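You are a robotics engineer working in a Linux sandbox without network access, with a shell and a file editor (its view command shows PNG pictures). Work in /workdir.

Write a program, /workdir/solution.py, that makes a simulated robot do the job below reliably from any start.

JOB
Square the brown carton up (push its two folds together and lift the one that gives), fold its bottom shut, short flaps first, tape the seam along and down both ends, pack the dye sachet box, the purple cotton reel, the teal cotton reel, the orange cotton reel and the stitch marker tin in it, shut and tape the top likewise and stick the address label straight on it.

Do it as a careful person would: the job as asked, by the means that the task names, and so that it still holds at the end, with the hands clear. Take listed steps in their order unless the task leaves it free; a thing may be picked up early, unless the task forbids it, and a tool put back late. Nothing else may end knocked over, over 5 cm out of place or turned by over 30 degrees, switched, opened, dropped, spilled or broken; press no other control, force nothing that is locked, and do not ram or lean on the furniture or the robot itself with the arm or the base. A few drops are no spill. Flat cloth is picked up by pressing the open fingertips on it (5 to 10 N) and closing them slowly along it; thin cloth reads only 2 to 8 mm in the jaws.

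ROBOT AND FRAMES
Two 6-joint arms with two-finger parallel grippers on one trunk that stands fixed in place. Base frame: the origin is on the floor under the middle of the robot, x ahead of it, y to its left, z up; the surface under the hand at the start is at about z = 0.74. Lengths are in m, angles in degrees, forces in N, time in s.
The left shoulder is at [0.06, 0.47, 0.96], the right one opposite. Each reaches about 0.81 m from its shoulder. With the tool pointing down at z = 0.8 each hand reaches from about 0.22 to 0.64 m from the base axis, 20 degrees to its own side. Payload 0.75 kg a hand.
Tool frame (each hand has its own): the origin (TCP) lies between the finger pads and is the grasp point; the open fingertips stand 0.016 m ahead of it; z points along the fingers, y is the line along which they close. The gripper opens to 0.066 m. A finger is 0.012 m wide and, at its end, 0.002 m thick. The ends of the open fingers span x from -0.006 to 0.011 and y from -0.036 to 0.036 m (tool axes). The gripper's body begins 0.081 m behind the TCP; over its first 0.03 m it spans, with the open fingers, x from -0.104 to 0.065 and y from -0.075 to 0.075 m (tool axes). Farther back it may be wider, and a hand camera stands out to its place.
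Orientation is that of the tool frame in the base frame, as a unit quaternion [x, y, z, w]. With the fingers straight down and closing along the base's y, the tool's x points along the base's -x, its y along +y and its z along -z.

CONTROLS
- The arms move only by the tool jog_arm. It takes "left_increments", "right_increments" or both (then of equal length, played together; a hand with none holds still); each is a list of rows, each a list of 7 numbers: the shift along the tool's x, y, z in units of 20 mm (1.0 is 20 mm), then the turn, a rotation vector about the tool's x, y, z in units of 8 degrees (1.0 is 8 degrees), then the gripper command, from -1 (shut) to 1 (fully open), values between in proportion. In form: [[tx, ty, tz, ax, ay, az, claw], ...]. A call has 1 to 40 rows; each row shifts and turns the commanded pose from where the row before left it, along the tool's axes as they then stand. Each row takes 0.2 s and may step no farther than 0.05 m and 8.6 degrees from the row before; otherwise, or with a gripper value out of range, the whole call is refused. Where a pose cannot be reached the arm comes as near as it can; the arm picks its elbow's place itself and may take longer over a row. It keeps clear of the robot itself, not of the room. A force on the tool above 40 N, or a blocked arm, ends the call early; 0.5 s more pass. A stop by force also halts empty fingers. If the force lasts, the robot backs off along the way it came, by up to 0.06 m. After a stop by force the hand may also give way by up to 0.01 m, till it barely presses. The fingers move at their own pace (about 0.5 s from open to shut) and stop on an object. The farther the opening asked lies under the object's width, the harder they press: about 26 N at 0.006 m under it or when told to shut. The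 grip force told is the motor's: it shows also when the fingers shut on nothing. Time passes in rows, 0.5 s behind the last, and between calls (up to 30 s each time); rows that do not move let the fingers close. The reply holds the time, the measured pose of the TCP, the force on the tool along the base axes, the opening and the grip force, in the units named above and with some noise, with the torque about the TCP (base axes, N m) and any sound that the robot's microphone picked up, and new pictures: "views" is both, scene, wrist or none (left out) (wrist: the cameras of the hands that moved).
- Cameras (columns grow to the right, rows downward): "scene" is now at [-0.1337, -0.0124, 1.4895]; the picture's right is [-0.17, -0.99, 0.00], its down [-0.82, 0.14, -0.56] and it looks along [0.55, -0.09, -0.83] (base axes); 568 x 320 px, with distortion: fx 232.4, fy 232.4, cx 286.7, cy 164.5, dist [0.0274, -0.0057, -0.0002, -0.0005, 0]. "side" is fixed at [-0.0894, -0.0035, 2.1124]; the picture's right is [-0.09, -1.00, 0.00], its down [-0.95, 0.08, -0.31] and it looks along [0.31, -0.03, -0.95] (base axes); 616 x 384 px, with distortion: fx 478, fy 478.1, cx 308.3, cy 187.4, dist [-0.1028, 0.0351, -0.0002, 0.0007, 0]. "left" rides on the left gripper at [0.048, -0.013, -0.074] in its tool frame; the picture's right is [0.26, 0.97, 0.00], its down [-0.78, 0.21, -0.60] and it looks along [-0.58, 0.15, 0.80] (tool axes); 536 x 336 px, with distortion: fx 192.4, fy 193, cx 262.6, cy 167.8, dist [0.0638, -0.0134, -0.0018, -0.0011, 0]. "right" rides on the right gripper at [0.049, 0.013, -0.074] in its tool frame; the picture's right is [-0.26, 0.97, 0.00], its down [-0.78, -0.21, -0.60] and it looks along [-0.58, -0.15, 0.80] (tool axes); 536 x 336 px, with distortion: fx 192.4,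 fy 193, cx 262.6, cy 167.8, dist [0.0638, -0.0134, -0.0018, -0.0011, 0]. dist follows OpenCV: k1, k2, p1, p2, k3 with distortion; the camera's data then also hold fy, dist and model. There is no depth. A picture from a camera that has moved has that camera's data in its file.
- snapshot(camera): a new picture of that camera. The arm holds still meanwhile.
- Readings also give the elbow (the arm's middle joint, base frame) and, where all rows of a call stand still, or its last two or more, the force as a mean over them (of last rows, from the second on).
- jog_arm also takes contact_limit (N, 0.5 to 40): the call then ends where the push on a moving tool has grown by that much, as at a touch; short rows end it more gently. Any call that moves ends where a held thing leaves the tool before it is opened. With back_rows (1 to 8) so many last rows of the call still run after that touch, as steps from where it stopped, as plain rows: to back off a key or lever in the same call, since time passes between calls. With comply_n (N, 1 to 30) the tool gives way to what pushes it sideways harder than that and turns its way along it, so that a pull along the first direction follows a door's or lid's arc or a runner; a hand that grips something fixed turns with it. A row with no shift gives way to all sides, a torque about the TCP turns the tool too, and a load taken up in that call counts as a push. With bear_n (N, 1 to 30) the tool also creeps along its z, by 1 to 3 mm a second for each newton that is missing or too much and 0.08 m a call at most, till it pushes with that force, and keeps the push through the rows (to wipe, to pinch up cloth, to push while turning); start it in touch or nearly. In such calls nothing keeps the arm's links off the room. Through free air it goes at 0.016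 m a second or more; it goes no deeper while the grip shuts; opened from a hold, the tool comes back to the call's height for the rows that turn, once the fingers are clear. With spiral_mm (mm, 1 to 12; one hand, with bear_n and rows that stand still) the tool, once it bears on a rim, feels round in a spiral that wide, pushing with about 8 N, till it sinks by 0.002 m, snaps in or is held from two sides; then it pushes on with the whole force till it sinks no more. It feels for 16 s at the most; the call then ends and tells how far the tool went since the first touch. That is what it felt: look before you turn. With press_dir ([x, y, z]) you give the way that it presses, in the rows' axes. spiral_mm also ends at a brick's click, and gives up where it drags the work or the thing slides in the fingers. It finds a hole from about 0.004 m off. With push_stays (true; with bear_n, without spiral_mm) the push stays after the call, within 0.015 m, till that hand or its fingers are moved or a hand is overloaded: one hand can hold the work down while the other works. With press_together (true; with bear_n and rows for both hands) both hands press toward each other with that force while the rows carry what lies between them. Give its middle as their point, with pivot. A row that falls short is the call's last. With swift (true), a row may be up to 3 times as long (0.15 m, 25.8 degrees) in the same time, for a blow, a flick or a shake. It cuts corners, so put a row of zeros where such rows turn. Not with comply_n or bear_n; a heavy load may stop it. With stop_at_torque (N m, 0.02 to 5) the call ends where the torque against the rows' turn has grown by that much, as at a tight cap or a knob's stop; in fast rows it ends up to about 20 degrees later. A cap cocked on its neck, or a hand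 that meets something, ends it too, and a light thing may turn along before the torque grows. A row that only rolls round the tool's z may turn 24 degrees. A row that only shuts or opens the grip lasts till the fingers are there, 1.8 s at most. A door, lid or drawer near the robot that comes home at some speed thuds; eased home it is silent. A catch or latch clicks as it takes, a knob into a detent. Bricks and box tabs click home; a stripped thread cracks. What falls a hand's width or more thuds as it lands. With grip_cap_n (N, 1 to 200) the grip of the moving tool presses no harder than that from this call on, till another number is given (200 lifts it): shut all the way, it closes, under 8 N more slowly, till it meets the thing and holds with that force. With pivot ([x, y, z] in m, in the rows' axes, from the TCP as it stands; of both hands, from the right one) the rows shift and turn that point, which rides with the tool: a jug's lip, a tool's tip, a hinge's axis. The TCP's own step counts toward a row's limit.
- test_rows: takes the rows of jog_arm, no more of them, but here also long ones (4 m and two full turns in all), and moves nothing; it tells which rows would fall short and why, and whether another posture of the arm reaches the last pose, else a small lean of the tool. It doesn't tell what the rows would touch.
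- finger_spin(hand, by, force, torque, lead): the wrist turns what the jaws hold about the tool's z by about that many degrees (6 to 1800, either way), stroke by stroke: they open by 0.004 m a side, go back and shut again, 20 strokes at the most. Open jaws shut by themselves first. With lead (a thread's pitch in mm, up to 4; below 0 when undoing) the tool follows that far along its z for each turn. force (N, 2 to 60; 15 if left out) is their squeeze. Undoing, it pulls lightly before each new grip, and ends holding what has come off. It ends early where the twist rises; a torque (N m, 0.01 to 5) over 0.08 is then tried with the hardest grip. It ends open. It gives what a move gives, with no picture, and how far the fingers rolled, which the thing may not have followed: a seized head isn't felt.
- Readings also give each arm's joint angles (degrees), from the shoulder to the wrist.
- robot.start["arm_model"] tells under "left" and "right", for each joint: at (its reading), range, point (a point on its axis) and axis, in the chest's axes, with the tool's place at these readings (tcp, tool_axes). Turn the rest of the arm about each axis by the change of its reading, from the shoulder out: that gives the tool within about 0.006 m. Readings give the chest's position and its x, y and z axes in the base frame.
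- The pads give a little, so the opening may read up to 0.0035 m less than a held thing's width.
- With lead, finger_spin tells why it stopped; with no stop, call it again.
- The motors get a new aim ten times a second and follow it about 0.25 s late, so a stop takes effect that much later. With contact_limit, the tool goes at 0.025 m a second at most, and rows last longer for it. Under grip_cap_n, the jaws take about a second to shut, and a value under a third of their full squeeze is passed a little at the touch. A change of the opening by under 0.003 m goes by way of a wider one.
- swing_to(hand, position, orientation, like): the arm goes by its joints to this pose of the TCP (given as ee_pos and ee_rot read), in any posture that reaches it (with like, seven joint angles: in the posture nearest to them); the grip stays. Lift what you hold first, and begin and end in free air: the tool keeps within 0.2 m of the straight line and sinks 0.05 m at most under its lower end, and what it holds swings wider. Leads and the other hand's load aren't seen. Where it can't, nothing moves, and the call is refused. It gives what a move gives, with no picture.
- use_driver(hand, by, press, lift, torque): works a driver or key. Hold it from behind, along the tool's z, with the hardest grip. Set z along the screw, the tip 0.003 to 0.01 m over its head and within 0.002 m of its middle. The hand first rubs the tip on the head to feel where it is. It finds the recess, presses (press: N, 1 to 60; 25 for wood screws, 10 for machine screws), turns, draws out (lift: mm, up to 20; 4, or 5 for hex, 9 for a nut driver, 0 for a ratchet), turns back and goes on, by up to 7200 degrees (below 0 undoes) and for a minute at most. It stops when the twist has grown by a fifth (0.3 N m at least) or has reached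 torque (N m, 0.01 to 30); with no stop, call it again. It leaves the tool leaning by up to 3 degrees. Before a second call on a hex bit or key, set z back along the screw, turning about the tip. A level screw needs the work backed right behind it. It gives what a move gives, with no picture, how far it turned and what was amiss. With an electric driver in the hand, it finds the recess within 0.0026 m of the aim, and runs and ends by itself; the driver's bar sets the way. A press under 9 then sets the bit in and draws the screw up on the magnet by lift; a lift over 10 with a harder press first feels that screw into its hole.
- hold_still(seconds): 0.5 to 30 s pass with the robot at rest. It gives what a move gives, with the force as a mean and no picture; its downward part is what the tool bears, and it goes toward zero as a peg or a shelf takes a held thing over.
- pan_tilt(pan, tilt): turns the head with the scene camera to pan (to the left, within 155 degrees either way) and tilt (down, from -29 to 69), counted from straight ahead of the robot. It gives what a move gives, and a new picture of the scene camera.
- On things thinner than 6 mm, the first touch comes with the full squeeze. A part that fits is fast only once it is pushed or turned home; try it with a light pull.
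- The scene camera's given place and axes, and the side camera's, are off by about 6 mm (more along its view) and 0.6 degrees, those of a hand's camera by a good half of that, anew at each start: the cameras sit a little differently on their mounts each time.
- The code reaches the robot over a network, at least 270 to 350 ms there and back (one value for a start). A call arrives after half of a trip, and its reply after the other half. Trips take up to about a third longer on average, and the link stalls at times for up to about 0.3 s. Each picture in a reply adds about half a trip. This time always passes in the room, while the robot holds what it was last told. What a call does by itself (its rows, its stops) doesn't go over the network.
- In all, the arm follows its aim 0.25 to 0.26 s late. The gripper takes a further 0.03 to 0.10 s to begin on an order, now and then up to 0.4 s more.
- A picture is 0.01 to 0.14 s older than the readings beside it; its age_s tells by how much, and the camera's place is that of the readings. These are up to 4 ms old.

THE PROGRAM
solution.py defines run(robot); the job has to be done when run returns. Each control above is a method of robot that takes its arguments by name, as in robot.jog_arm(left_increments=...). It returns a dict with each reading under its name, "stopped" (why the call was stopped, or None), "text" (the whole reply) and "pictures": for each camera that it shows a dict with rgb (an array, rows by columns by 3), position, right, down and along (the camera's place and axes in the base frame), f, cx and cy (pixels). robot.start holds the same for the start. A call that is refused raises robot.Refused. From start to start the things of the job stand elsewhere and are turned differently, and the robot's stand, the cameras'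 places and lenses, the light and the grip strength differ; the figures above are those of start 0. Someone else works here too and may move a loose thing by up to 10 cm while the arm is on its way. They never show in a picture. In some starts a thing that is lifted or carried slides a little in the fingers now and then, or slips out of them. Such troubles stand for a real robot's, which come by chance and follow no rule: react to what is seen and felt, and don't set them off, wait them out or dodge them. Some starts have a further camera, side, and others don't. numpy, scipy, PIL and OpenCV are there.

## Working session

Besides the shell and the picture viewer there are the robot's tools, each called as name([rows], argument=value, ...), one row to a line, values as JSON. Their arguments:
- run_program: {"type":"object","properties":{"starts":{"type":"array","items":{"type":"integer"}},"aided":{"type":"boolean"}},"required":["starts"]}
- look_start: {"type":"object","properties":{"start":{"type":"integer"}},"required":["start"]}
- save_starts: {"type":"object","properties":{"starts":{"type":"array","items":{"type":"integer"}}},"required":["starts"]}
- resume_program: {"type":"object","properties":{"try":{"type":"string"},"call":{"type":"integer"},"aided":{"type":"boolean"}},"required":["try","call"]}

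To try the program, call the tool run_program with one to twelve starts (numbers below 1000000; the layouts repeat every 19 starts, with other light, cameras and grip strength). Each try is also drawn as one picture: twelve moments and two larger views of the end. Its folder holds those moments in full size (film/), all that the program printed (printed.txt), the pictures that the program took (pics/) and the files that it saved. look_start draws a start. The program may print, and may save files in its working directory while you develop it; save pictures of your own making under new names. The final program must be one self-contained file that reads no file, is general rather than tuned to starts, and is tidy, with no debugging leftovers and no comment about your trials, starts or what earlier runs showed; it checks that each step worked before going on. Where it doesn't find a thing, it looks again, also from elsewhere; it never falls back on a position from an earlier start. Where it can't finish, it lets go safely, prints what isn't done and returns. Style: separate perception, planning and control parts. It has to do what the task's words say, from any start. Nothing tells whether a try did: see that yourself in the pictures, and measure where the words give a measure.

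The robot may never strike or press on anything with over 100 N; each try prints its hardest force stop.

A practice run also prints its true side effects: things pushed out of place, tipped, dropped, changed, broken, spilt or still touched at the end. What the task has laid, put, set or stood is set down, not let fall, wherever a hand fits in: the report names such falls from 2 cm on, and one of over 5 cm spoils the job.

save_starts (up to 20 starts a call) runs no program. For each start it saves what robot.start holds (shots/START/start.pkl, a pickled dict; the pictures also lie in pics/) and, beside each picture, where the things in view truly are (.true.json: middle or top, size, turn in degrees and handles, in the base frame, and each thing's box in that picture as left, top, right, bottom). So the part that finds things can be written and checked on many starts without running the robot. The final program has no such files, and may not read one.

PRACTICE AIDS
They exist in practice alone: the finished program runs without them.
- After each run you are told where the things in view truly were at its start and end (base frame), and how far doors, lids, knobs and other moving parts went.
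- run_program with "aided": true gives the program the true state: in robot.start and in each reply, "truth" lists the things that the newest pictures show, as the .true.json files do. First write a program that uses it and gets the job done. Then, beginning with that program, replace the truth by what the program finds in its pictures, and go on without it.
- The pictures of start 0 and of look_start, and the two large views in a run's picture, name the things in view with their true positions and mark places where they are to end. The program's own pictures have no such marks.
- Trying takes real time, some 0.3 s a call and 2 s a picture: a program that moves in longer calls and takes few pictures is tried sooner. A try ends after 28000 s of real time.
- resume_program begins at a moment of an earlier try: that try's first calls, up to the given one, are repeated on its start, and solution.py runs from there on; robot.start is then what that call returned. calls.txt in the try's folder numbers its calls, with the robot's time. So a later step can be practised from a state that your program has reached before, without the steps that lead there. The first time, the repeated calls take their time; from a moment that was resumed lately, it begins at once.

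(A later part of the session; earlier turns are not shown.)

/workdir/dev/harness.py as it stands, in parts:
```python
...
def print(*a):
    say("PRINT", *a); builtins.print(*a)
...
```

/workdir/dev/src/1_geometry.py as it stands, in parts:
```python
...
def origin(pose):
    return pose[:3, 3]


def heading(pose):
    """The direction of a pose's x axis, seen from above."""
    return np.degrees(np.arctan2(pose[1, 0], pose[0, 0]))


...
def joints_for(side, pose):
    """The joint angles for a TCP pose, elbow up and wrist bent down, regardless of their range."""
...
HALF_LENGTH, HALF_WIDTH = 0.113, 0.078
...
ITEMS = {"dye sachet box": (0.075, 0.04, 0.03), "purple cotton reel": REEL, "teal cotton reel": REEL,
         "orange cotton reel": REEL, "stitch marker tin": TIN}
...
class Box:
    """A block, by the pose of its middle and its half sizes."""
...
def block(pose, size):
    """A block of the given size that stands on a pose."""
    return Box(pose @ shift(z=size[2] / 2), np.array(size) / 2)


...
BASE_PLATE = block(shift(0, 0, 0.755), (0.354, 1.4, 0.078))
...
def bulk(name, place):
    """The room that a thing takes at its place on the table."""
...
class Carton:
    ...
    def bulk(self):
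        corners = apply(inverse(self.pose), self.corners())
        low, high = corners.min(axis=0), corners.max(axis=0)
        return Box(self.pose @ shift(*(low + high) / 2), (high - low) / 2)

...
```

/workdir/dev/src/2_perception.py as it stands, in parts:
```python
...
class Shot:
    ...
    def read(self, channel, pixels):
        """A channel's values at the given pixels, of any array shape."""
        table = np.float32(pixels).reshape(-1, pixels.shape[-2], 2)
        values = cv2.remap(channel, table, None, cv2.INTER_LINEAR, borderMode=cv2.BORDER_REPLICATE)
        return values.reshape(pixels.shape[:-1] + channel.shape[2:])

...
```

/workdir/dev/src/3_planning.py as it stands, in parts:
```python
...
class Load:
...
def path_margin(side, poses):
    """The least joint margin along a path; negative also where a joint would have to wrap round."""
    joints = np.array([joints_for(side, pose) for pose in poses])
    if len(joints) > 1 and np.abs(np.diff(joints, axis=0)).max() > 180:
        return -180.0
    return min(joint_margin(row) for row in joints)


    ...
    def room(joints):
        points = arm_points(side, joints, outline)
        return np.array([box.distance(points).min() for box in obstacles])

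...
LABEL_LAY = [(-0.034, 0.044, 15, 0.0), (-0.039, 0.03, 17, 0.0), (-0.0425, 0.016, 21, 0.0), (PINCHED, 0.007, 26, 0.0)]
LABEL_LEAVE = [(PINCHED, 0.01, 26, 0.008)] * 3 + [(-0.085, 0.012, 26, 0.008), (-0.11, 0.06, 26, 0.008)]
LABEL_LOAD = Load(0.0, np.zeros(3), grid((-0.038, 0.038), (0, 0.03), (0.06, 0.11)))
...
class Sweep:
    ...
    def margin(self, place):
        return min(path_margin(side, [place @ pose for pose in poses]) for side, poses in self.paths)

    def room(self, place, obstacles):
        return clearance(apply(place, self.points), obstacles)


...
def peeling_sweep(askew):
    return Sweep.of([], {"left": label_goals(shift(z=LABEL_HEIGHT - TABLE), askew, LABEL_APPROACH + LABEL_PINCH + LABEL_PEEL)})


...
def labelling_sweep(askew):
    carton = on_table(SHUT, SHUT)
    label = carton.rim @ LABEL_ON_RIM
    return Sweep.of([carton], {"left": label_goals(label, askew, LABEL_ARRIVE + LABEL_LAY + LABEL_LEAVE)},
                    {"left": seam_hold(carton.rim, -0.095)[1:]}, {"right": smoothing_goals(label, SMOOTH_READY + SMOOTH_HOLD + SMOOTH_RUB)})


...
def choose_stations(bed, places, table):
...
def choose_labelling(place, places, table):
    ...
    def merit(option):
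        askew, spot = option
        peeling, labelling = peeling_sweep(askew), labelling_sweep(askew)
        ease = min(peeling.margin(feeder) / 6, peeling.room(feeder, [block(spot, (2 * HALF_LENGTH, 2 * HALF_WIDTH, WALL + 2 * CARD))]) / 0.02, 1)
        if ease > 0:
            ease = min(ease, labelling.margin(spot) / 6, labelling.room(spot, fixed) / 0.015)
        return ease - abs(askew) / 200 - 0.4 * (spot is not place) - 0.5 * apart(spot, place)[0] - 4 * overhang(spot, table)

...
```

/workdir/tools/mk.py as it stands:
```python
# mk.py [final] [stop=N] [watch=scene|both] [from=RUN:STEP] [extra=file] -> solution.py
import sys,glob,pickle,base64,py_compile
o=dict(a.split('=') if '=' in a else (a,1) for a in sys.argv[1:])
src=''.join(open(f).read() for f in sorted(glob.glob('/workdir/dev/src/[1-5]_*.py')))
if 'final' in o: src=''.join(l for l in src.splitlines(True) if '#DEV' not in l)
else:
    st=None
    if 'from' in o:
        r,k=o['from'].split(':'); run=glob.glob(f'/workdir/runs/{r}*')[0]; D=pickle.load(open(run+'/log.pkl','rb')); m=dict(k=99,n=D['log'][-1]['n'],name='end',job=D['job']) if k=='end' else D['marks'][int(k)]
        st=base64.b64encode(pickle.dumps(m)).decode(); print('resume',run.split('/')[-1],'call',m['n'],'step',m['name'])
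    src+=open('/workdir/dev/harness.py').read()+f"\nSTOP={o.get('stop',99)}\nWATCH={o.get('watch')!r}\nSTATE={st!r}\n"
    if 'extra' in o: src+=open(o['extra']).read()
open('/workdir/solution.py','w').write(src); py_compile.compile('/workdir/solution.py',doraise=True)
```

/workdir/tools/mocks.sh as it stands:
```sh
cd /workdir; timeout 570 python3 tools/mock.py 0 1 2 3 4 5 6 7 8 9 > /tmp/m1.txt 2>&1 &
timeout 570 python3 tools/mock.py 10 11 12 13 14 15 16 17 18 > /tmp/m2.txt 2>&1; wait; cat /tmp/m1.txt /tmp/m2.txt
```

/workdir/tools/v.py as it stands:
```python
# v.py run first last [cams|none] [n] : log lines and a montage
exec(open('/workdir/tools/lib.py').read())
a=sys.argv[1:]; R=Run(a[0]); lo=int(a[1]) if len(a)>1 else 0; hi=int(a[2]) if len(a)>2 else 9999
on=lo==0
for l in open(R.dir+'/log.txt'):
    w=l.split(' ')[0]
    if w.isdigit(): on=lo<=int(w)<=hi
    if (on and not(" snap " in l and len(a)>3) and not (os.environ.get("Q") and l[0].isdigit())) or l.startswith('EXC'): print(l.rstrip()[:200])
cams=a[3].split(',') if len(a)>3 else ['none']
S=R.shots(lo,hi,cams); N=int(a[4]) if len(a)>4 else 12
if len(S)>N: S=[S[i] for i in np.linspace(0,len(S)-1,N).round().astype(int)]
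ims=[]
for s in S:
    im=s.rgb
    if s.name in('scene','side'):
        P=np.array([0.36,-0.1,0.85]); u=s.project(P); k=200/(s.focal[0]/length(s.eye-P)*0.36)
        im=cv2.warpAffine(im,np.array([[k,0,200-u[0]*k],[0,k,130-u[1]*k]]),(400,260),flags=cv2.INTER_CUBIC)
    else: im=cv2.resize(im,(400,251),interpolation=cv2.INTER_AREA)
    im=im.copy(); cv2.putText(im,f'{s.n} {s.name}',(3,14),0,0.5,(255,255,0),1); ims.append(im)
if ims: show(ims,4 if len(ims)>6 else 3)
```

```bash
cd /workdir; cat > /tmp/t.py <<'E'
exec(open('/workdir/tools/lib.py').read())
L=pickle.load(open('/workdir/dev/layouts.pkl','rb'))
for s in (15,1,10):
    d=L[s]; P={k:v for k,v in d['places'].items() if k not in ITEMS}; St=choose_stations(d['bed'],d['places'],Box(*d['table'])); f=P['address label']; spot=St.top
    print(s,origin(spot),heading(spot),origin(St.bottom),heading(St.bottom))
    for a in range(10,-41,-10):
        p,l=peeling_sweep(a),labelling_sweep(a)
        print('  ',a,'%.0f %.3f'%(p.margin(f),p.room(f,[block(spot,(2*HALF_LENGTH,2*HALF_WIDTH,0.107))])),[round(path_margin(h,[spot@q for q in ps])) for h,ps in l.paths],{n[:3]:round(1000*l.room(spot,bulk(n,P[n]))) for n in P},round(1000*l.room(spot,[BASE_PLATE])), joints_for('left',spot@l.paths[0][1][-1]).round(), joints_for('left',f@p.paths[0][1][-1]).round())
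E
python3 /tmp/t.py
```

```text
15 [ 0.355 -0.105  0.74 ] -33.0 [ 0.345 -0.095  0.74 ] -33.0
   10 26 0.141 [25, 27, 16] {'add': 246, 'tap': 181, 'lea': 166} 6 [  84.   28.  104.  -87.   52. -146.] [  51.   22.  119. -104.   60. -129.]
   0 28 0.160 [28, 27, 16] {'add': 242, 'tap': 181, 'lea': 166} 6 [  82.   24.  111.  -99.   43. -141.] [  47.   18.  126. -118.   54. -122.]
   -10 24 0.175 [24, 27, 16] {'add': 216, 'tap': 181, 'lea': 166} 12 [  78.   21.  117. -116.   35. -133.] [  42.   16.  131. -136.   49. -113.]
   -20 5 0.193 [11, 27, 16] {'add': 194, 'tap': 181, 'lea': 166} 27 [  73.   19.  120. -139.   28. -119.] [  36.   14.  134. -158.   45. -102.]
   -30 -10 0.210 [-180, 27, 16] {'add': 175, 'tap': 181, 'lea': 166} 33 [  68.   18.  122. -170.   24.  -97.] [ 29.  13. 135. 178.  44. -89.]
   -40 11 0.226 [13, 27, 16] {'add': 157, 'tap': 181, 'lea': 166} 33 [ 62.  18. 121. 156.  25. -73.] [ 21.  14. 134. 154.  45. -76.]
1 [ 0.355 -0.105  0.74 ] -33.0 [ 0.345 -0.095  0.74 ] -36.0
   10 31 0.140 [25, 27, 16] {'add': 198, 'tap': 72, 'lea': 68} 6 [  84.   28.  104.  -87.   52. -146.] [  62.   14.  135. -101.   66. -122.]
   0 32 0.159 [28, 27, 16] {'add': 176, 'tap': 72, 'lea': 68} 6 [  82.   24.  111.  -99.   43. -141.] [  58.   10.  141. -116.   60. -116.]
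   -10 24 0.174 [24, 27, 16] {'add': 154, 'tap': 72, 'lea': 68} 12 [  78.   21.  117. -116.   35. -133.] [  52.    7.  147. -134.   55. -109.]
   -20 5 0.190 [11, 27, 16] {'add': 136, 'tap': 72, 'lea': 68} 27 [  73.   19.  120. -139.   28. -119.] [  44.    5.  150. -156.   52. -100.]
   -30 -180 0.207 [-180, 27, 16] {'add': 123, 'tap': 72, 'lea': 68} 33 [  68.   18.  122. -170.   24.  -97.] [ 34.   4. 152. 180.  51. -90.]
   -40 10 0.225 [13, 27, 16] {'add': 110, 'tap': 72, 'lea': 68} 33 [ 62.  18. 121. 156.  25. -73.] [ 24.   5. 150. 155.  52. -80.]
10 [ 0.355 -0.105  0.74 ] -33.0 [ 0.345 -0.095  0.74 ] -33.0
   10 16 -0.001 [25, 27, 16] {'add': 96, 'tap': 284, 'lea': 112} 6 [  84.   28.  104.  -87.   52. -146.] [  68.   36.   92.  -85.   71. -144.]
   0 20 0.008 [28, 27, 16] {'add': 96, 'tap': 284, 'lea': 112} 6 [  82.   24.  111.  -99.   43. -141.] [  66.   31.  102.  -95.   63. -139.]
   -10 23 0.018 [24, 27, 16] {'add': 96, 'tap': 284, 'lea': 112} 12 [  78.   21.  117. -116.   35. -133.] [  64.   27.  110. -107.   55. -132.]
   -20 25 0.036 [11, 27, 16] {'add': 96, 'tap': 284, 'lea': 112} 27 [  73.   19.  120. -139.   28. -119.] [  60.   24.  117. -123.   48. -124.]
   -30 18 0.052 [-180, 27, 16] {'add': 96, 'tap': 284, 'lea': 112} 33 [  68.   18.  122. -170.   24.  -97.] [  55.   21.  121. -142.   42. -113.]
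   -40 -3 0.070 [13, 27, 16] {'add': 88, 'tap': 284, 'lea': 112} 33 [ 62.  18. 121. 156.  25. -73.] [  49.   20.  124. -165.   39.  -99.]
```

```bash
cd /workdir; python3 - <<'E'
p='dev/src/3_planning.py'; s=open(p).read()
s=s.replace("[(-0.085, 0.012, 26, 0.008), (-0.11, 0.06, 26, 0.008)]","[(-0.072, 0.012, 31, 0.008), (-0.085, 0.03, 34, 0.008), (-0.09, 0.07, 30, 0.008)]")
s=s.replace("labelling.room(spot, fixed) / 0.015)","labelling.room(spot, fixed) / 0.012)").replace("abs(askew) / 200 - 0.4 *","abs(askew) / 80 - 0.3 *")
open(p,'w').write(s)
E
bash tools/mocks.sh; python3 tools/mk.py
```

```text
0 rows 2818 12s [1]pick stitch marker  21 1.0; [18]askew 0 [ 0.36 -0.09] True | 1l:add=-1
1 rows 2848 14s [18]askew 0 [ 0.36 -0.11] True | 
2 rows 2844 13s [18]askew 0 [ 0.36 -0.11] True | 7r:base=4 17r:base=4
3 rows 2993 14s [1]pick stitch marker  -35 0.3; [18]askew -10 [ 0.36 -0.17] False; [18]askew -10 [ 0.36 -0.17] True | 1l:add=-1
4 rows 2832 12s [18]askew -10 [ 0.36 -0.11] True | 
5 rows 3021 14s [18]askew -10 [ 0.36 -0.17] False; [18]askew -10 [ 0.36 -0.17] True | 8r:lea=6
6 rows 2905 13s [18]askew 0 [ 0.34 -0.15] False; [18]askew 0 [ 0.34 -0.15] True | 8r:lea=5
7 rows 2772 13s [18]askew 0 [ 0.36 -0.11] True | 
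8 rows 2745 13s [18]askew 0 [ 0.36 -0.11] True | 
9 rows 2687 13s [18]askew 0 [ 0.36 -0.11] True | 
10 rows 2873 13s [18]askew -10 [ 0.36 -0.11] True | 7r:base=-11 17r:base=-11
11 rows 2862 12s [18]askew 0 [ 0.34 -0.08] True | 
12 rows 2896 13s [18]askew 0 [ 0.36 -0.13] False; [18]askew 0 [ 0.36 -0.13] True | 8l:q=1
13 rows 3035 13s [18]askew -40 [ 0.38 -0.19] False; [18]askew -40 [ 0.38 -0.19] True | 
14 rows 2826 13s [18]askew 0 [ 0.36 -0.11] True | 
15 rows 2576 12s [18]askew 0 [ 0.36 -0.11] True | 
16 rows 3039 13s [18]askew -40 [ 0.34 -0.21] False; [18]askew -40 [ 0.34 -0.21] True | 7r:base=4 8r:lea=5 17r:base=4
17 rows 2772 13s [18]askew 0 [ 0.36 -0.11] True | 7r:base=7 17r:base=7
18 rows 2846 16s [18]askew 0 [ 0.34 -0.09] True | 7r:base=5 8l:q=1 17r:base=5
```

run_program(starts=[15,0,3,10], aided=true)

```text
start 15: the program ran to its end; ended at 441 s after 181 calls; force stops 0; side effects: none; picture: runs/063_start15/film.png
truly, at the start (base frame, m): brown carton middle [0.442, -0.045, 0.742], turned -90.0 degrees; dye sachet box middle [0.449, 0.183, 0.755], turned 10.0 degrees; brown carton inside top [0.397, -0.045, 0.818], turned -90.0 degrees; purple cotton reel middle [0.362, 0.306, 0.761], turned -159.0 degrees; teal cotton reel middle [0.337, 0.23, 0.761], turned -80.0 degrees; orange cotton reel middle [0.479, 0.308, 0.761], turned -128.0 degrees; stitch marker tin middle [0.38, 0.399, 0.753], turned 77.0 degrees; address label middle [0.562, 0.23, 0.815], turned -90.0 degrees; brown carton left bottom flap middle [0.357, -0.01, 0.748], turned to 0.0 degrees (shut 90.0, open 0.0); brown carton front bottom flap middle [0.353, -0.045, 0.742], turned to 0.0 degrees (shut 90.0, open 0.0); brown carton left wall middle [0.442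, -0.01, 0.748], turned to 2.0 degrees (shut 90.0, open 0.0); brown carton back bottom flap middle [0.353, -0.195, 0.751], turned to 0.0 degrees (shut 90.0, open 0.0); brown carton left top flap middle [0.527, -0.01, 0.748], turned to 0.0 degrees (shut 90.0, open 0.0); brown carton back wall middle [0.442, -0.195, 0.751], turned to 178.0 degrees (shut 90.0, open 0.0); brown carton front top flap middle [0.531, -0.045, 0.742], turned to 0.0 degrees (shut 90.0, open 0.0); brown carton back top flap middle [0.531, -0.195, 0.751], turned to 0.0 degrees (shut 90.0, open 0.0)
truly, at the end (base frame, m): brown carton middle [0.405, 0.001, 0.807], turned -90.0 degrees; dye sachet box middle [0.385, 0.135, 0.755], turned 8.0 degrees; brown carton inside top [0.328, 0.008, 0.763], turned -90.0 degrees; purple cotton reel middle [0.362, 0.306, 0.761], turned -159.0 degrees; teal cotton reel middle [0.337, 0.23, 0.761], turned -80.0 degrees; orange cotton reel middle [0.479, 0.308, 0.761], turned -128.0 degrees; stitch marker tin middle [0.38, 0.399, 0.753], turned 77.0 degrees; address label middle [0.562, 0.23, 0.815], turned -90.0 degrees; brown carton left top flap middle [0.329, 0.097, 0.906], turned to 0.0 degrees (shut 90.0, open 0.0); brown carton right top flap middle [0.328, -0.124, 0.875], turned to -0.0 degrees (shut 90.0, open 0.0); brown carton left wall middle [0.328, 0.109, 0.822], turned to 87.4 degrees (shut 90.0, open 0.0); brown carton right wall middle [0.327, -0.112, 0.791], turned to 87.4 degrees (shut 90.0, open 0.0); brown carton left bottom flap middle [0.33, 0.078, 0.779], turned to 103.4 degrees (shut 90.0, open 0.0); brown carton front top flap middle [0.432, -0.01, 0.883], turned to -45.8 degrees (shut 90.0, open 0.0); brown carton back top flap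 middle [0.222, -0.015, 0.881], turned to -50.7 degrees (shut 90.0, open 0.0); brown carton right bottom flap middle [0.326, -0.07, 0.758], turned to 102.0 degrees (shut 90.0, open 0.0)
truly, parts that move: brown carton left bottom flap turns from 90 (shut) to 0 (open) degrees: 0 at the start, 0 to 172 on the way, 103.4 at the end; brown carton front bottom flap turns from 90 (shut) to 0 (open) degrees: 0 at the start, -1.3 to 90.9 on the way, 90.7 at the end; brown carton left wall turns from 90 (shut) to 0 (open) degrees: 2 at the start, 2 to 128.2 on the way, 87.4 at the end; brown carton back bottom flap turns from 90 (shut) to 0 (open) degrees: 0 at the start, 0 to 90.9 on the way, 90.6 at the end; brown carton left top flap turns from 90 (shut) to 0 (open) degrees: 0 at the start, 0 to 1.9 on the way, 0 at the end; brown carton back wall turns from 90 (shut) to 0 (open) degrees: 178 at the start, 51.8 to 178 on the way, 92.6 at the end; brown carton front top flap turns from 90 (shut) to 0 (open) degrees: 0 at the start, -91.5 to 1.3 on the way, -45.8 at the end; brown carton back top flap turns from 90 (shut) to 0 (open) degrees: 0 at the start, -99.4 to 0.3 on the way, -50.7 at the end
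Beginning anew: the fingers did not close on the dye sachet box.
Beginning anew: the dye sachet box was not where it had been.

start 0: the program ran to its end; ended at 165 s after 77 calls; force stops 0; side effects: none; picture: runs/063_start0/film.png
truly, at the start (base frame, m): brown carton middle [0.423, -0.14, 0.742], turned -93.0 degrees; dye sachet box middle [0.375, 0.277, 0.755], turned 152.0 degrees; brown carton inside top [0.378, -0.138, 0.818], turned -93.0 degrees; purple cotton reel middle [0.33, 0.113, 0.761], turned -58.0 degrees; teal cotton reel middle [0.291, 0.198, 0.761], turned 88.0 degrees; orange cotton reel middle [0.391, 0.032, 0.761], turned 100.0 degrees; stitch marker tin middle [0.533, 0.047, 0.753], turned 99.0 degrees; address label middle [0.478, 0.156, 0.815], turned -92.0 degrees; brown carton left bottom flap middle [0.34, -0.1, 0.748], turned to 0.0 degrees (shut 90.0, open 0.0); brown carton front bottom flap middle [0.334, -0.135, 0.742], turned to 0.0 degrees (shut 90.0, open 0.0); brown carton left wall middle [0.425, -0.105, 0.748], turned to 2.0 degrees (shut 90.0, open 0.0); label feeder middle [0.504, 0.155, 0.777], turned -92.0 degrees; brown carton back bottom flap middle [0.326, -0.285, 0.751], turned to 0.0 degrees (shut 90.0, open 0.0); brown carton back wall middle [0.415, -0.29, 0.751], turned to 178.0 degrees (shut 90.0, open 0.0); brown carton left top flap middle [0.51, -0.11, 0.748], turned to 0.0 degrees (shut 90.0, open 0.0); brown carton front top flap middle [0.512, -0.145, 0.742], turned to 0.0 degrees (shut 90.0, open 0.0)
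truly, at the end (base frame, m): brown carton middle [0.423, -0.14, 0.742], turned -93.0 degrees; dye sachet box middle [0.375, 0.277, 0.755], turned 152.0 degrees; brown carton inside top [0.378, -0.138, 0.818], turned -93.0 degrees; purple cotton reel middle [0.474, 0.279, 0.761], turned -58.0 degrees; teal cotton reel middle [0.291, 0.198, 0.761], turned 88.0 degrees; orange cotton reel middle [0.279, 0.325, 0.761], turned 130.0 degrees; stitch marker tin middle [0.533, 0.039, 0.753], turned 98.0 degrees; address label middle [0.473, 0.158, 0.815], turned -95.0 degrees; label feeder middle [0.499, 0.156, 0.777], turned -95.0 degrees; brown carton left top flap middle [0.51, -0.11, 0.748], turned to 0.0 degrees (shut 90.0, open 0.0); brown carton left wall middle [0.425, -0.105, 0.748], turned to 2.0 degrees (shut 90.0, open 0.0); brown carton front top flap middle [0.512, -0.145, 0.742], turned to 0.0 degrees (shut 90.0, open 0.0); brown carton left bottom flap middle [0.34, -0.1, 0.748], turned to 0.0 degrees (shut 90.0, open 0.0); brown carton front bottom flap middle [0.334, -0.135, 0.742], turned to 0.0 degrees (shut 90.0, open 0.0); leaflet middle [0.649, -0.241, 0.873], turned -90.0 degrees; brown carton back top flap middle [0.503, -0.295, 0.751], turned to 0.0 degrees (shut 90.0, open 0.0)
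truly, parts that move: brown carton left bottom flap turns from 90 (shut) to 0 (open) degrees: 0 at the start, 0 to 0 on the way, 0 at the end; brown carton front bottom flap turns from 90 (shut) to 0 (open) degrees: 0 at the start, 0 to 0 on the way, 0 at the end; brown carton left wall turns from 90 (shut) to 0 (open) degrees: 2 at the start, 2 to 2 on the way, 2 at the end; brown carton back bottom flap turns from 90 (shut) to 0 (open) degrees: 0 at the start, 0 to 0 on the way, 0 at the end; brown carton back wall turns from 90 (shut) to 0 (open) degrees: 178 at the start, 178 to 178 on the way, 178 at the end; brown carton left top flap turns from 90 (shut) to 0 (open) degrees: 0 at the start, 0 to 0 on the way, 0 at the end; brown carton front top flap turns from 90 (shut) to 0 (open) degrees: 0 at the start, 0 to 0 on the way, 0 at the end; brown carton back top flap turns from 90 (shut) to 0 (open) degrees: 0 at the start, 0 to 0 on the way, 0 at the end

start 3: the program ran to its end; ended at 242 s after 112 calls; force stops 1, the hardest at 40 N; side effects: none; picture: runs/063_start3/film.png
truly, at the start (base frame, m): brown carton middle [0.342, -0.245, 0.742], turned -90.0 degrees; dye sachet box middle [0.337, 0.106, 0.755], turned 144.0 degrees; brown carton inside top [0.297, -0.245, 0.818], turned -90.0 degrees; purple cotton reel middle [0.311, 0.19, 0.761], turned -174.0 degrees; teal cotton reel middle [0.237, 0.03, 0.761], turned -80.0 degrees; orange cotton reel middle [0.364, -0.047, 0.761], turned -165.0 degrees; stitch marker tin middle [0.432, -0.097, 0.753], turned 177.0 degrees; address label middle [0.462, 0.03, 0.815], turned -90.0 degrees; label feeder middle [0.488, 0.03, 0.777], turned -90.0 degrees; brown carton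 back wall middle [0.342, -0.395, 0.751], turned to 178.0 degrees (shut 90.0, open 0.0); brown carton back top flap middle [0.431, -0.395, 0.751], turned to 0.0 degrees (shut 90.0, open 0.0); brown carton front top flap middle [0.431, -0.245, 0.742], turned to 0.0 degrees (shut 90.0, open 0.0); brown carton left wall middle [0.342, -0.21, 0.748], turned to 2.0 degrees (shut 90.0, open 0.0); brown carton left top flap middle [0.427, -0.21, 0.748], turned to 0.0 degrees (shut 90.0, open 0.0); brown carton back bottom flap middle [0.253, -0.395, 0.751], turned to 0.0 degrees (shut 90.0, open 0.0); brown carton front bottom flap middle [0.253, -0.245, 0.742], turned to 0.0 degrees (shut 90.0, open 0.0)
truly, at the end (base frame, m): brown carton middle [0.342, -0.245, 0.742], turned -90.0 degrees; dye sachet box middle [0.389, 0.203, 0.755], turned 90.0 degrees; brown carton inside top [0.298, -0.245, 0.818], turned -90.0 degrees; purple cotton reel middle [0.311, 0.19, 0.761], turned -174.0 degrees; teal cotton reel middle [0.466, 0.201, 0.761], turned -94.0 degrees; orange cotton reel middle [0.541, 0.151, 0.761], turned -111.0 degrees; stitch marker tin middle [0.585, 0.231, 0.753], turned 147.0 degrees; address label middle [0.462, 0.03, 0.815], turned -90.0 degrees; brown carton back wall middle [0.342, -0.395, 0.751], turned to 178.0 degrees (shut 90.0, open 0.0); brown carton back bottom flap middle [0.253, -0.395, 0.751], turned to 0.0 degrees (shut 90.0, open 0.0); brown carton back top flap middle [0.431, -0.395, 0.751], turned to 0.0 degrees (shut 90.0, open 0.0); brown carton left wall middle [0.342, -0.21, 0.748], turned to 2.0 degrees (shut 90.0, open 0.0); brown carton front bottom flap middle [0.253, -0.245, 0.742], turned to 0.1 degrees (shut 90.0, open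 0.0); brown carton front top flap middle [0.431, -0.245, 0.742], turned to 0.1 degrees (shut 90.0, open 0.0); brown carton left bottom flap middle [0.257, -0.21, 0.748], turned to 0.0 degrees (shut 90.0, open 0.0); brown carton left top flap middle [0.427, -0.21, 0.748], turned to 0.0 degrees (shut 90.0, open 0.0)
truly, parts that move: brown carton back wall turns from 90 (shut) to 0 (open) degrees: 178 at the start, 178 to 178 on the way, 178 at the end; brown carton back top flap turns from 90 (shut) to 0 (open) degrees: 0 at the start, 0 to 0 on the way, 0 at the end; brown carton front top flap turns from 90 (shut) to 0 (open) degrees: 0 at the start, 0 to 0.1 on the way, 0.1 at the end; brown carton left wall turns from 90 (shut) to 0 (open) degrees: 2 at the start, 2 to 2 on the way, 2 at the end; brown carton left top flap turns from 90 (shut) to 0 (open) degrees: 0 at the start, 0 to 0 on the way, 0 at the end; brown carton back bottom flap turns from 90 (shut) to 0 (open) degrees: 0 at the start, 0 to 0 on the way, 0 at the end; brown carton front bottom flap turns from 90 (shut) to 0 (open) degrees: 0 at the start, 0 to 0.1 on the way, 0.1 at the end; brown carton left bottom flap turns from 90 (shut) to 0 (open) degrees: 0 at the start, 0 to 0 on the way, 0 at the end
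Beginning anew: the fingers did not close on the orange cotton reel.
Beginning anew: the orange cotton reel was not where it had been.

start 10: the program ran to its end; ended at 173 s after 93 calls; force stops 0; side effects: none; picture: runs/063_start10/film.png
truly, at the start (base frame, m): brown carton middle [0.392, -0.195, 0.742], turned -90.0 degrees; dye sachet box middle [0.415, 0.146, 0.755], turned -175.0 degrees; brown carton inside top [0.347, -0.195, 0.818], turned -90.0 degrees; purple cotton reel middle [0.404, 0.007, 0.761], turned 70.0 degrees; teal cotton reel middle [0.302, 0.127, 0.761], turned -179.0 degrees; orange cotton reel middle [0.474, 0.215, 0.761], turned 111.0 degrees; stitch marker tin middle [0.329, 0.013, 0.753], turned 104.0 degrees; address label middle [0.512, 0.08, 0.815], turned -90.0 degrees; brown carton left wall middle [0.392, -0.16, 0.748], turned to 2.0 degrees (shut 90.0, open 0.0); brown carton left top flap middle [0.477, -0.16, 0.748], turned to 0.0 degrees (shut 90.0, open 0.0); brown carton front top flap middle [0.481, -0.195, 0.742], turned to 0.0 degrees (shut 90.0, open 0.0); brown carton left bottom flap middle [0.307, -0.16, 0.748], turned to 0.0 degrees (shut 90.0, open 0.0); brown carton front bottom flap middle [0.303, -0.195, 0.742], turned to 0.0 degrees (shut 90.0, open 0.0); brown carton back wall middle [0.392, -0.345, 0.751], turned to 178.0 degrees (shut 90.0, open 0.0); brown carton back top flap middle [0.481, -0.345, 0.751], turned to 0.0 degrees (shut 90.0, open 0.0); brown carton back bottom flap middle [0.303, -0.345, 0.751], turned to 0.0 degrees (shut 90.0, open 0.0)
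truly, at the end (base frame, m): dye sachet box middle [0.415, 0.146, 0.755], turned -175.0 degrees; brown carton inside top [0.347, -0.195, 0.818], turned -90.0 degrees; purple cotton reel middle [0.404, 0.007, 0.761], turned 70.0 degrees; teal cotton reel middle [0.302, 0.127, 0.761], turned -179.0 degrees; orange cotton reel middle [0.474, 0.215, 0.761], turned 111.0 degrees; stitch marker tin middle [0.329, 0.013, 0.753], turned 104.0 degrees; address label middle [0.512, 0.08, 0.815], turned -90.0 degrees; label feeder middle [0.538, 0.08, 0.777], turned -90.0 degrees; brown carton left top flap middle [0.477, -0.16, 0.748], turned to 0.0 degrees (shut 90.0, open 0.0); red tape gun middle [0.421, -0.606, 0.769], turned 10.0 degrees; brown carton left wall middle [0.392, -0.16, 0.748], turned to 2.0 degrees (shut 90.0, open 0.0); brown carton front top flap middle [0.481, -0.195, 0.742], turned to 0.0 degrees (shut 90.0, open 0.0); brown carton right bottom flap middle [0.307, -0.38, 0.744], turned to -0.0 degrees (shut 90.0, open 0.0); brown carton left bottom flap middle [0.307, -0.16, 0.748], turned to 0.0 degrees (shut 90.0, open 0.0); brown carton right wall middle [0.392, -0.38, 0.744], turned to 2.0 degrees (shut 90.0, open 0.0); brown carton back bottom flap middle [0.303, -0.345, 0.751], turned to 0.0 degrees (shut 90.0, open 0.0)
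truly, parts that move: brown carton left wall turns from 90 (shut) to 0 (open) degrees: 2 at the start, 2 to 2 on the way, 2 at the end; brown carton left top flap turns from 90 (shut) to 0 (open) degrees: 0 at the start, 0 to 0 on the way, 0 at the end; brown carton front top flap turns from 90 (shut) to 0 (open) degrees: 0 at the start, 0 to 0 on the way, 0 at the end; brown carton left bottom flap turns from 90 (shut) to 0 (open) degrees: 0 at the start, 0 to 0 on the way, 0 at the end; brown carton front bottom flap turns from 90 (shut) to 0 (open) degrees: 0 at the start, 0 to 0 on the way, 0 at the end; brown carton back wall turns from 90 (shut) to 0 (open) degrees: 178 at the start, 178 to 178 on the way, 178 at the end; brown carton back top flap turns from 90 (shut) to 0 (open) degrees: 0 at the start, 0 to 0 on the way, 0 at the end; brown carton back bottom flap turns from 90 (shut) to 0 (open) degrees: 0 at the start, 0 to 0 on the way, 0 at the end
Beginning anew: the purple cotton reel was not where it had been.
Beginning anew: the purple cotton reel was not where it had been.
Beginning anew: the purple cotton reel was not where it had been.
Beginning anew: the purple cotton reel was not where it had been.
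Beginning anew: the purple cotton reel was not where it had been.
```

```bash
cd /workdir; for s in 15 0 3 10; do echo "#### $s"; Q=1 python3 tools/v.py 063_start$s 0 999 none | grep -v "^    [a-z].*(array" | cut -c1-170 | tail -n 22; done
```

```text
#### 15
   carton [ 0.3237 -0.0162  0.792 ] -95.3 92.3 [-1. -1. -3.  2.]
== 9 open the top wide (call 164)
      confirm 0.009201252936570085 119 0.672316384180791
      confirm 0.009032605502790562 121 0.6875
      confirm 0.008439632514287093 87 0.6590909090909091
      confirm 0.009137910304196225 89 0.6793893129770993
EXC Traceback (most recent call last):
  File "solution.py", line 2214, in run
    say(f"== {k} {name} (call {rec.n})"); persist(step)
                                          ~~~~~~~^^^^^^
  File "solution.py", line 2123, in persist
    return step()
  File "solution.py", line 2022, in spread_long_flaps
    self.bend_long_flaps(spreading_goals, long_flap_spread(), -37)
    ~~~~~~~~~~~~~~~~~~~~^^^^^^^^^^^^^^^^^^^^^^^^^^^^^^^^^^^^^^^^^^
  File "solution.py", line 2016, in bend_long_flaps
    self.observe_carton()
    ~~~~~~~~~~~~~~~~~~~^^
  File "solution.py", line 1864, in observe_carton
    raise Failure("the carton is not to be seen as it should be")
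<run_path>.Failure: the carton is not to be seen as it should be

#### 0
                                          ~~~~~~~^^^^^^
  File "solution.py", line 2123, in persist
    return step()
  File "solution.py", line 1920, in make_room
    self.pick(name, tilt)
    ~~~~~~~~~^^^^^^^^^^^^
  File "solution.py", line 1907, in pick
    self.take("left", name, ITEMS[name][1], ITEM_LOAD, 0.06)
    ~~~~~~~~~^^^^^^^^^^^^^^^^^^^^^^^^^^^^^^^^^^^^^^^^^^^^^^^
  File "solution.py", line 1878, in take
    arms.move(CAREFUL, **{side: shift(z=lift) @ grasp})
    ~~~~~~~~~^^^^^^^^^^^^^^^^^^^^^^^^^^^^^^^^^^^^^^^^^^
  File "solution.py", line 1637, in move
    self._play(straight_rows({side: self.goal(side) for side in paths}, paths, pace))
    ~~~~~~~~~~^^^^^^^^^^^^^^^^^^^^^^^^^^^^^^^^^^^^^^^^^^^^^^^^^^^^^^^^^^^^^^^^^^^^^^^
  File "solution.py", line 1700, in _play
    self._recover()
    ~~~~~~~~~~~~~^^
  File "solution.py", line 1712, in _recover
    raise Stopped(reason)
<run_path>.Stopped: stopped in row 7 (left hand): the held thing left the tool; the commanded pose is now the measured one

#### 3
EXC Traceback (most recent call last):
  File "solution.py", line 2214, in run
    say(f"== {k} {name} (call {rec.n})"); persist(step)
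                                          ~~~~~~~^^^^^^
  File "solution.py", line 2123, in persist
    return step()
  File "solution.py", line 1963, in draw_in
    self.drag(bed @ shift(HALF_WIDTH, 0, 2 * CARD), self.stations.bed @ inverse(bed))
    ~~~~~~~~~^^^^^^^^^^^^^^^^^^^^^^^^^^^^^^^^^^^^^^^^^^^^^^^^^^^^^^^^^^^^^^^^^^^^^^^^
  File "solution.py", line 1951, in drag
    self.arms.move(GENTLE, right=drag)
    ~~~~~~~~~~~~~~^^^^^^^^^^^^^^^^^^^^
  File "solution.py", line 1637, in move
    self._play(straight_rows({side: self.goal(side) for side in paths}, paths, pace))
    ~~~~~~~~~~^^^^^^^^^^^^^^^^^^^^^^^^^^^^^^^^^^^^^^^^^^^^^^^^^^^^^^^^^^^^^^^^^^^^^^^
  File "solution.py", line 1700, in _play
    self._recover()
    ~~~~~~~~~~~~~^^
  File "solution.py", line 1712, in _recover
    raise Stopped(reason)
<run_path>.Stopped: stopped in row 6 (right hand): the force on the tool passed its limit at 40 N (the readings are from after the stop); the commanded pose is now the me

#### 10
    purple cotton reel None
PRINT Beginning anew: the purple cotton reel was not where it had been.
   pick purple cotton reel 0 3.9
    purple cotton reel None
    purple cotton reel None
    purple cotton reel None
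EXC Traceback (most recent call last):
  File "solution.py", line 2214, in run
    say(f"== {k} {name} (call {rec.n})"); persist(step)
                                          ~~~~~~~^^^^^^
  File "solution.py", line 2126, in persist
    return step()
  File "solution.py", line 1920, in make_room
    self.pick(name, tilt)
    ~~~~~~~~~^^^^^^^^^^^^
  File "solution.py", line 1903, in pick
    grasp = self.sight(name, "left") @ grasp
            ~~~~~~~~~~^^^^^^^^^^^^^^
  File "solution.py", line 1844, in sight
    raise Moved(f"the {name} was not where it had been")
<run_path>.Moved: the purple cotton reel was not where it had been
```

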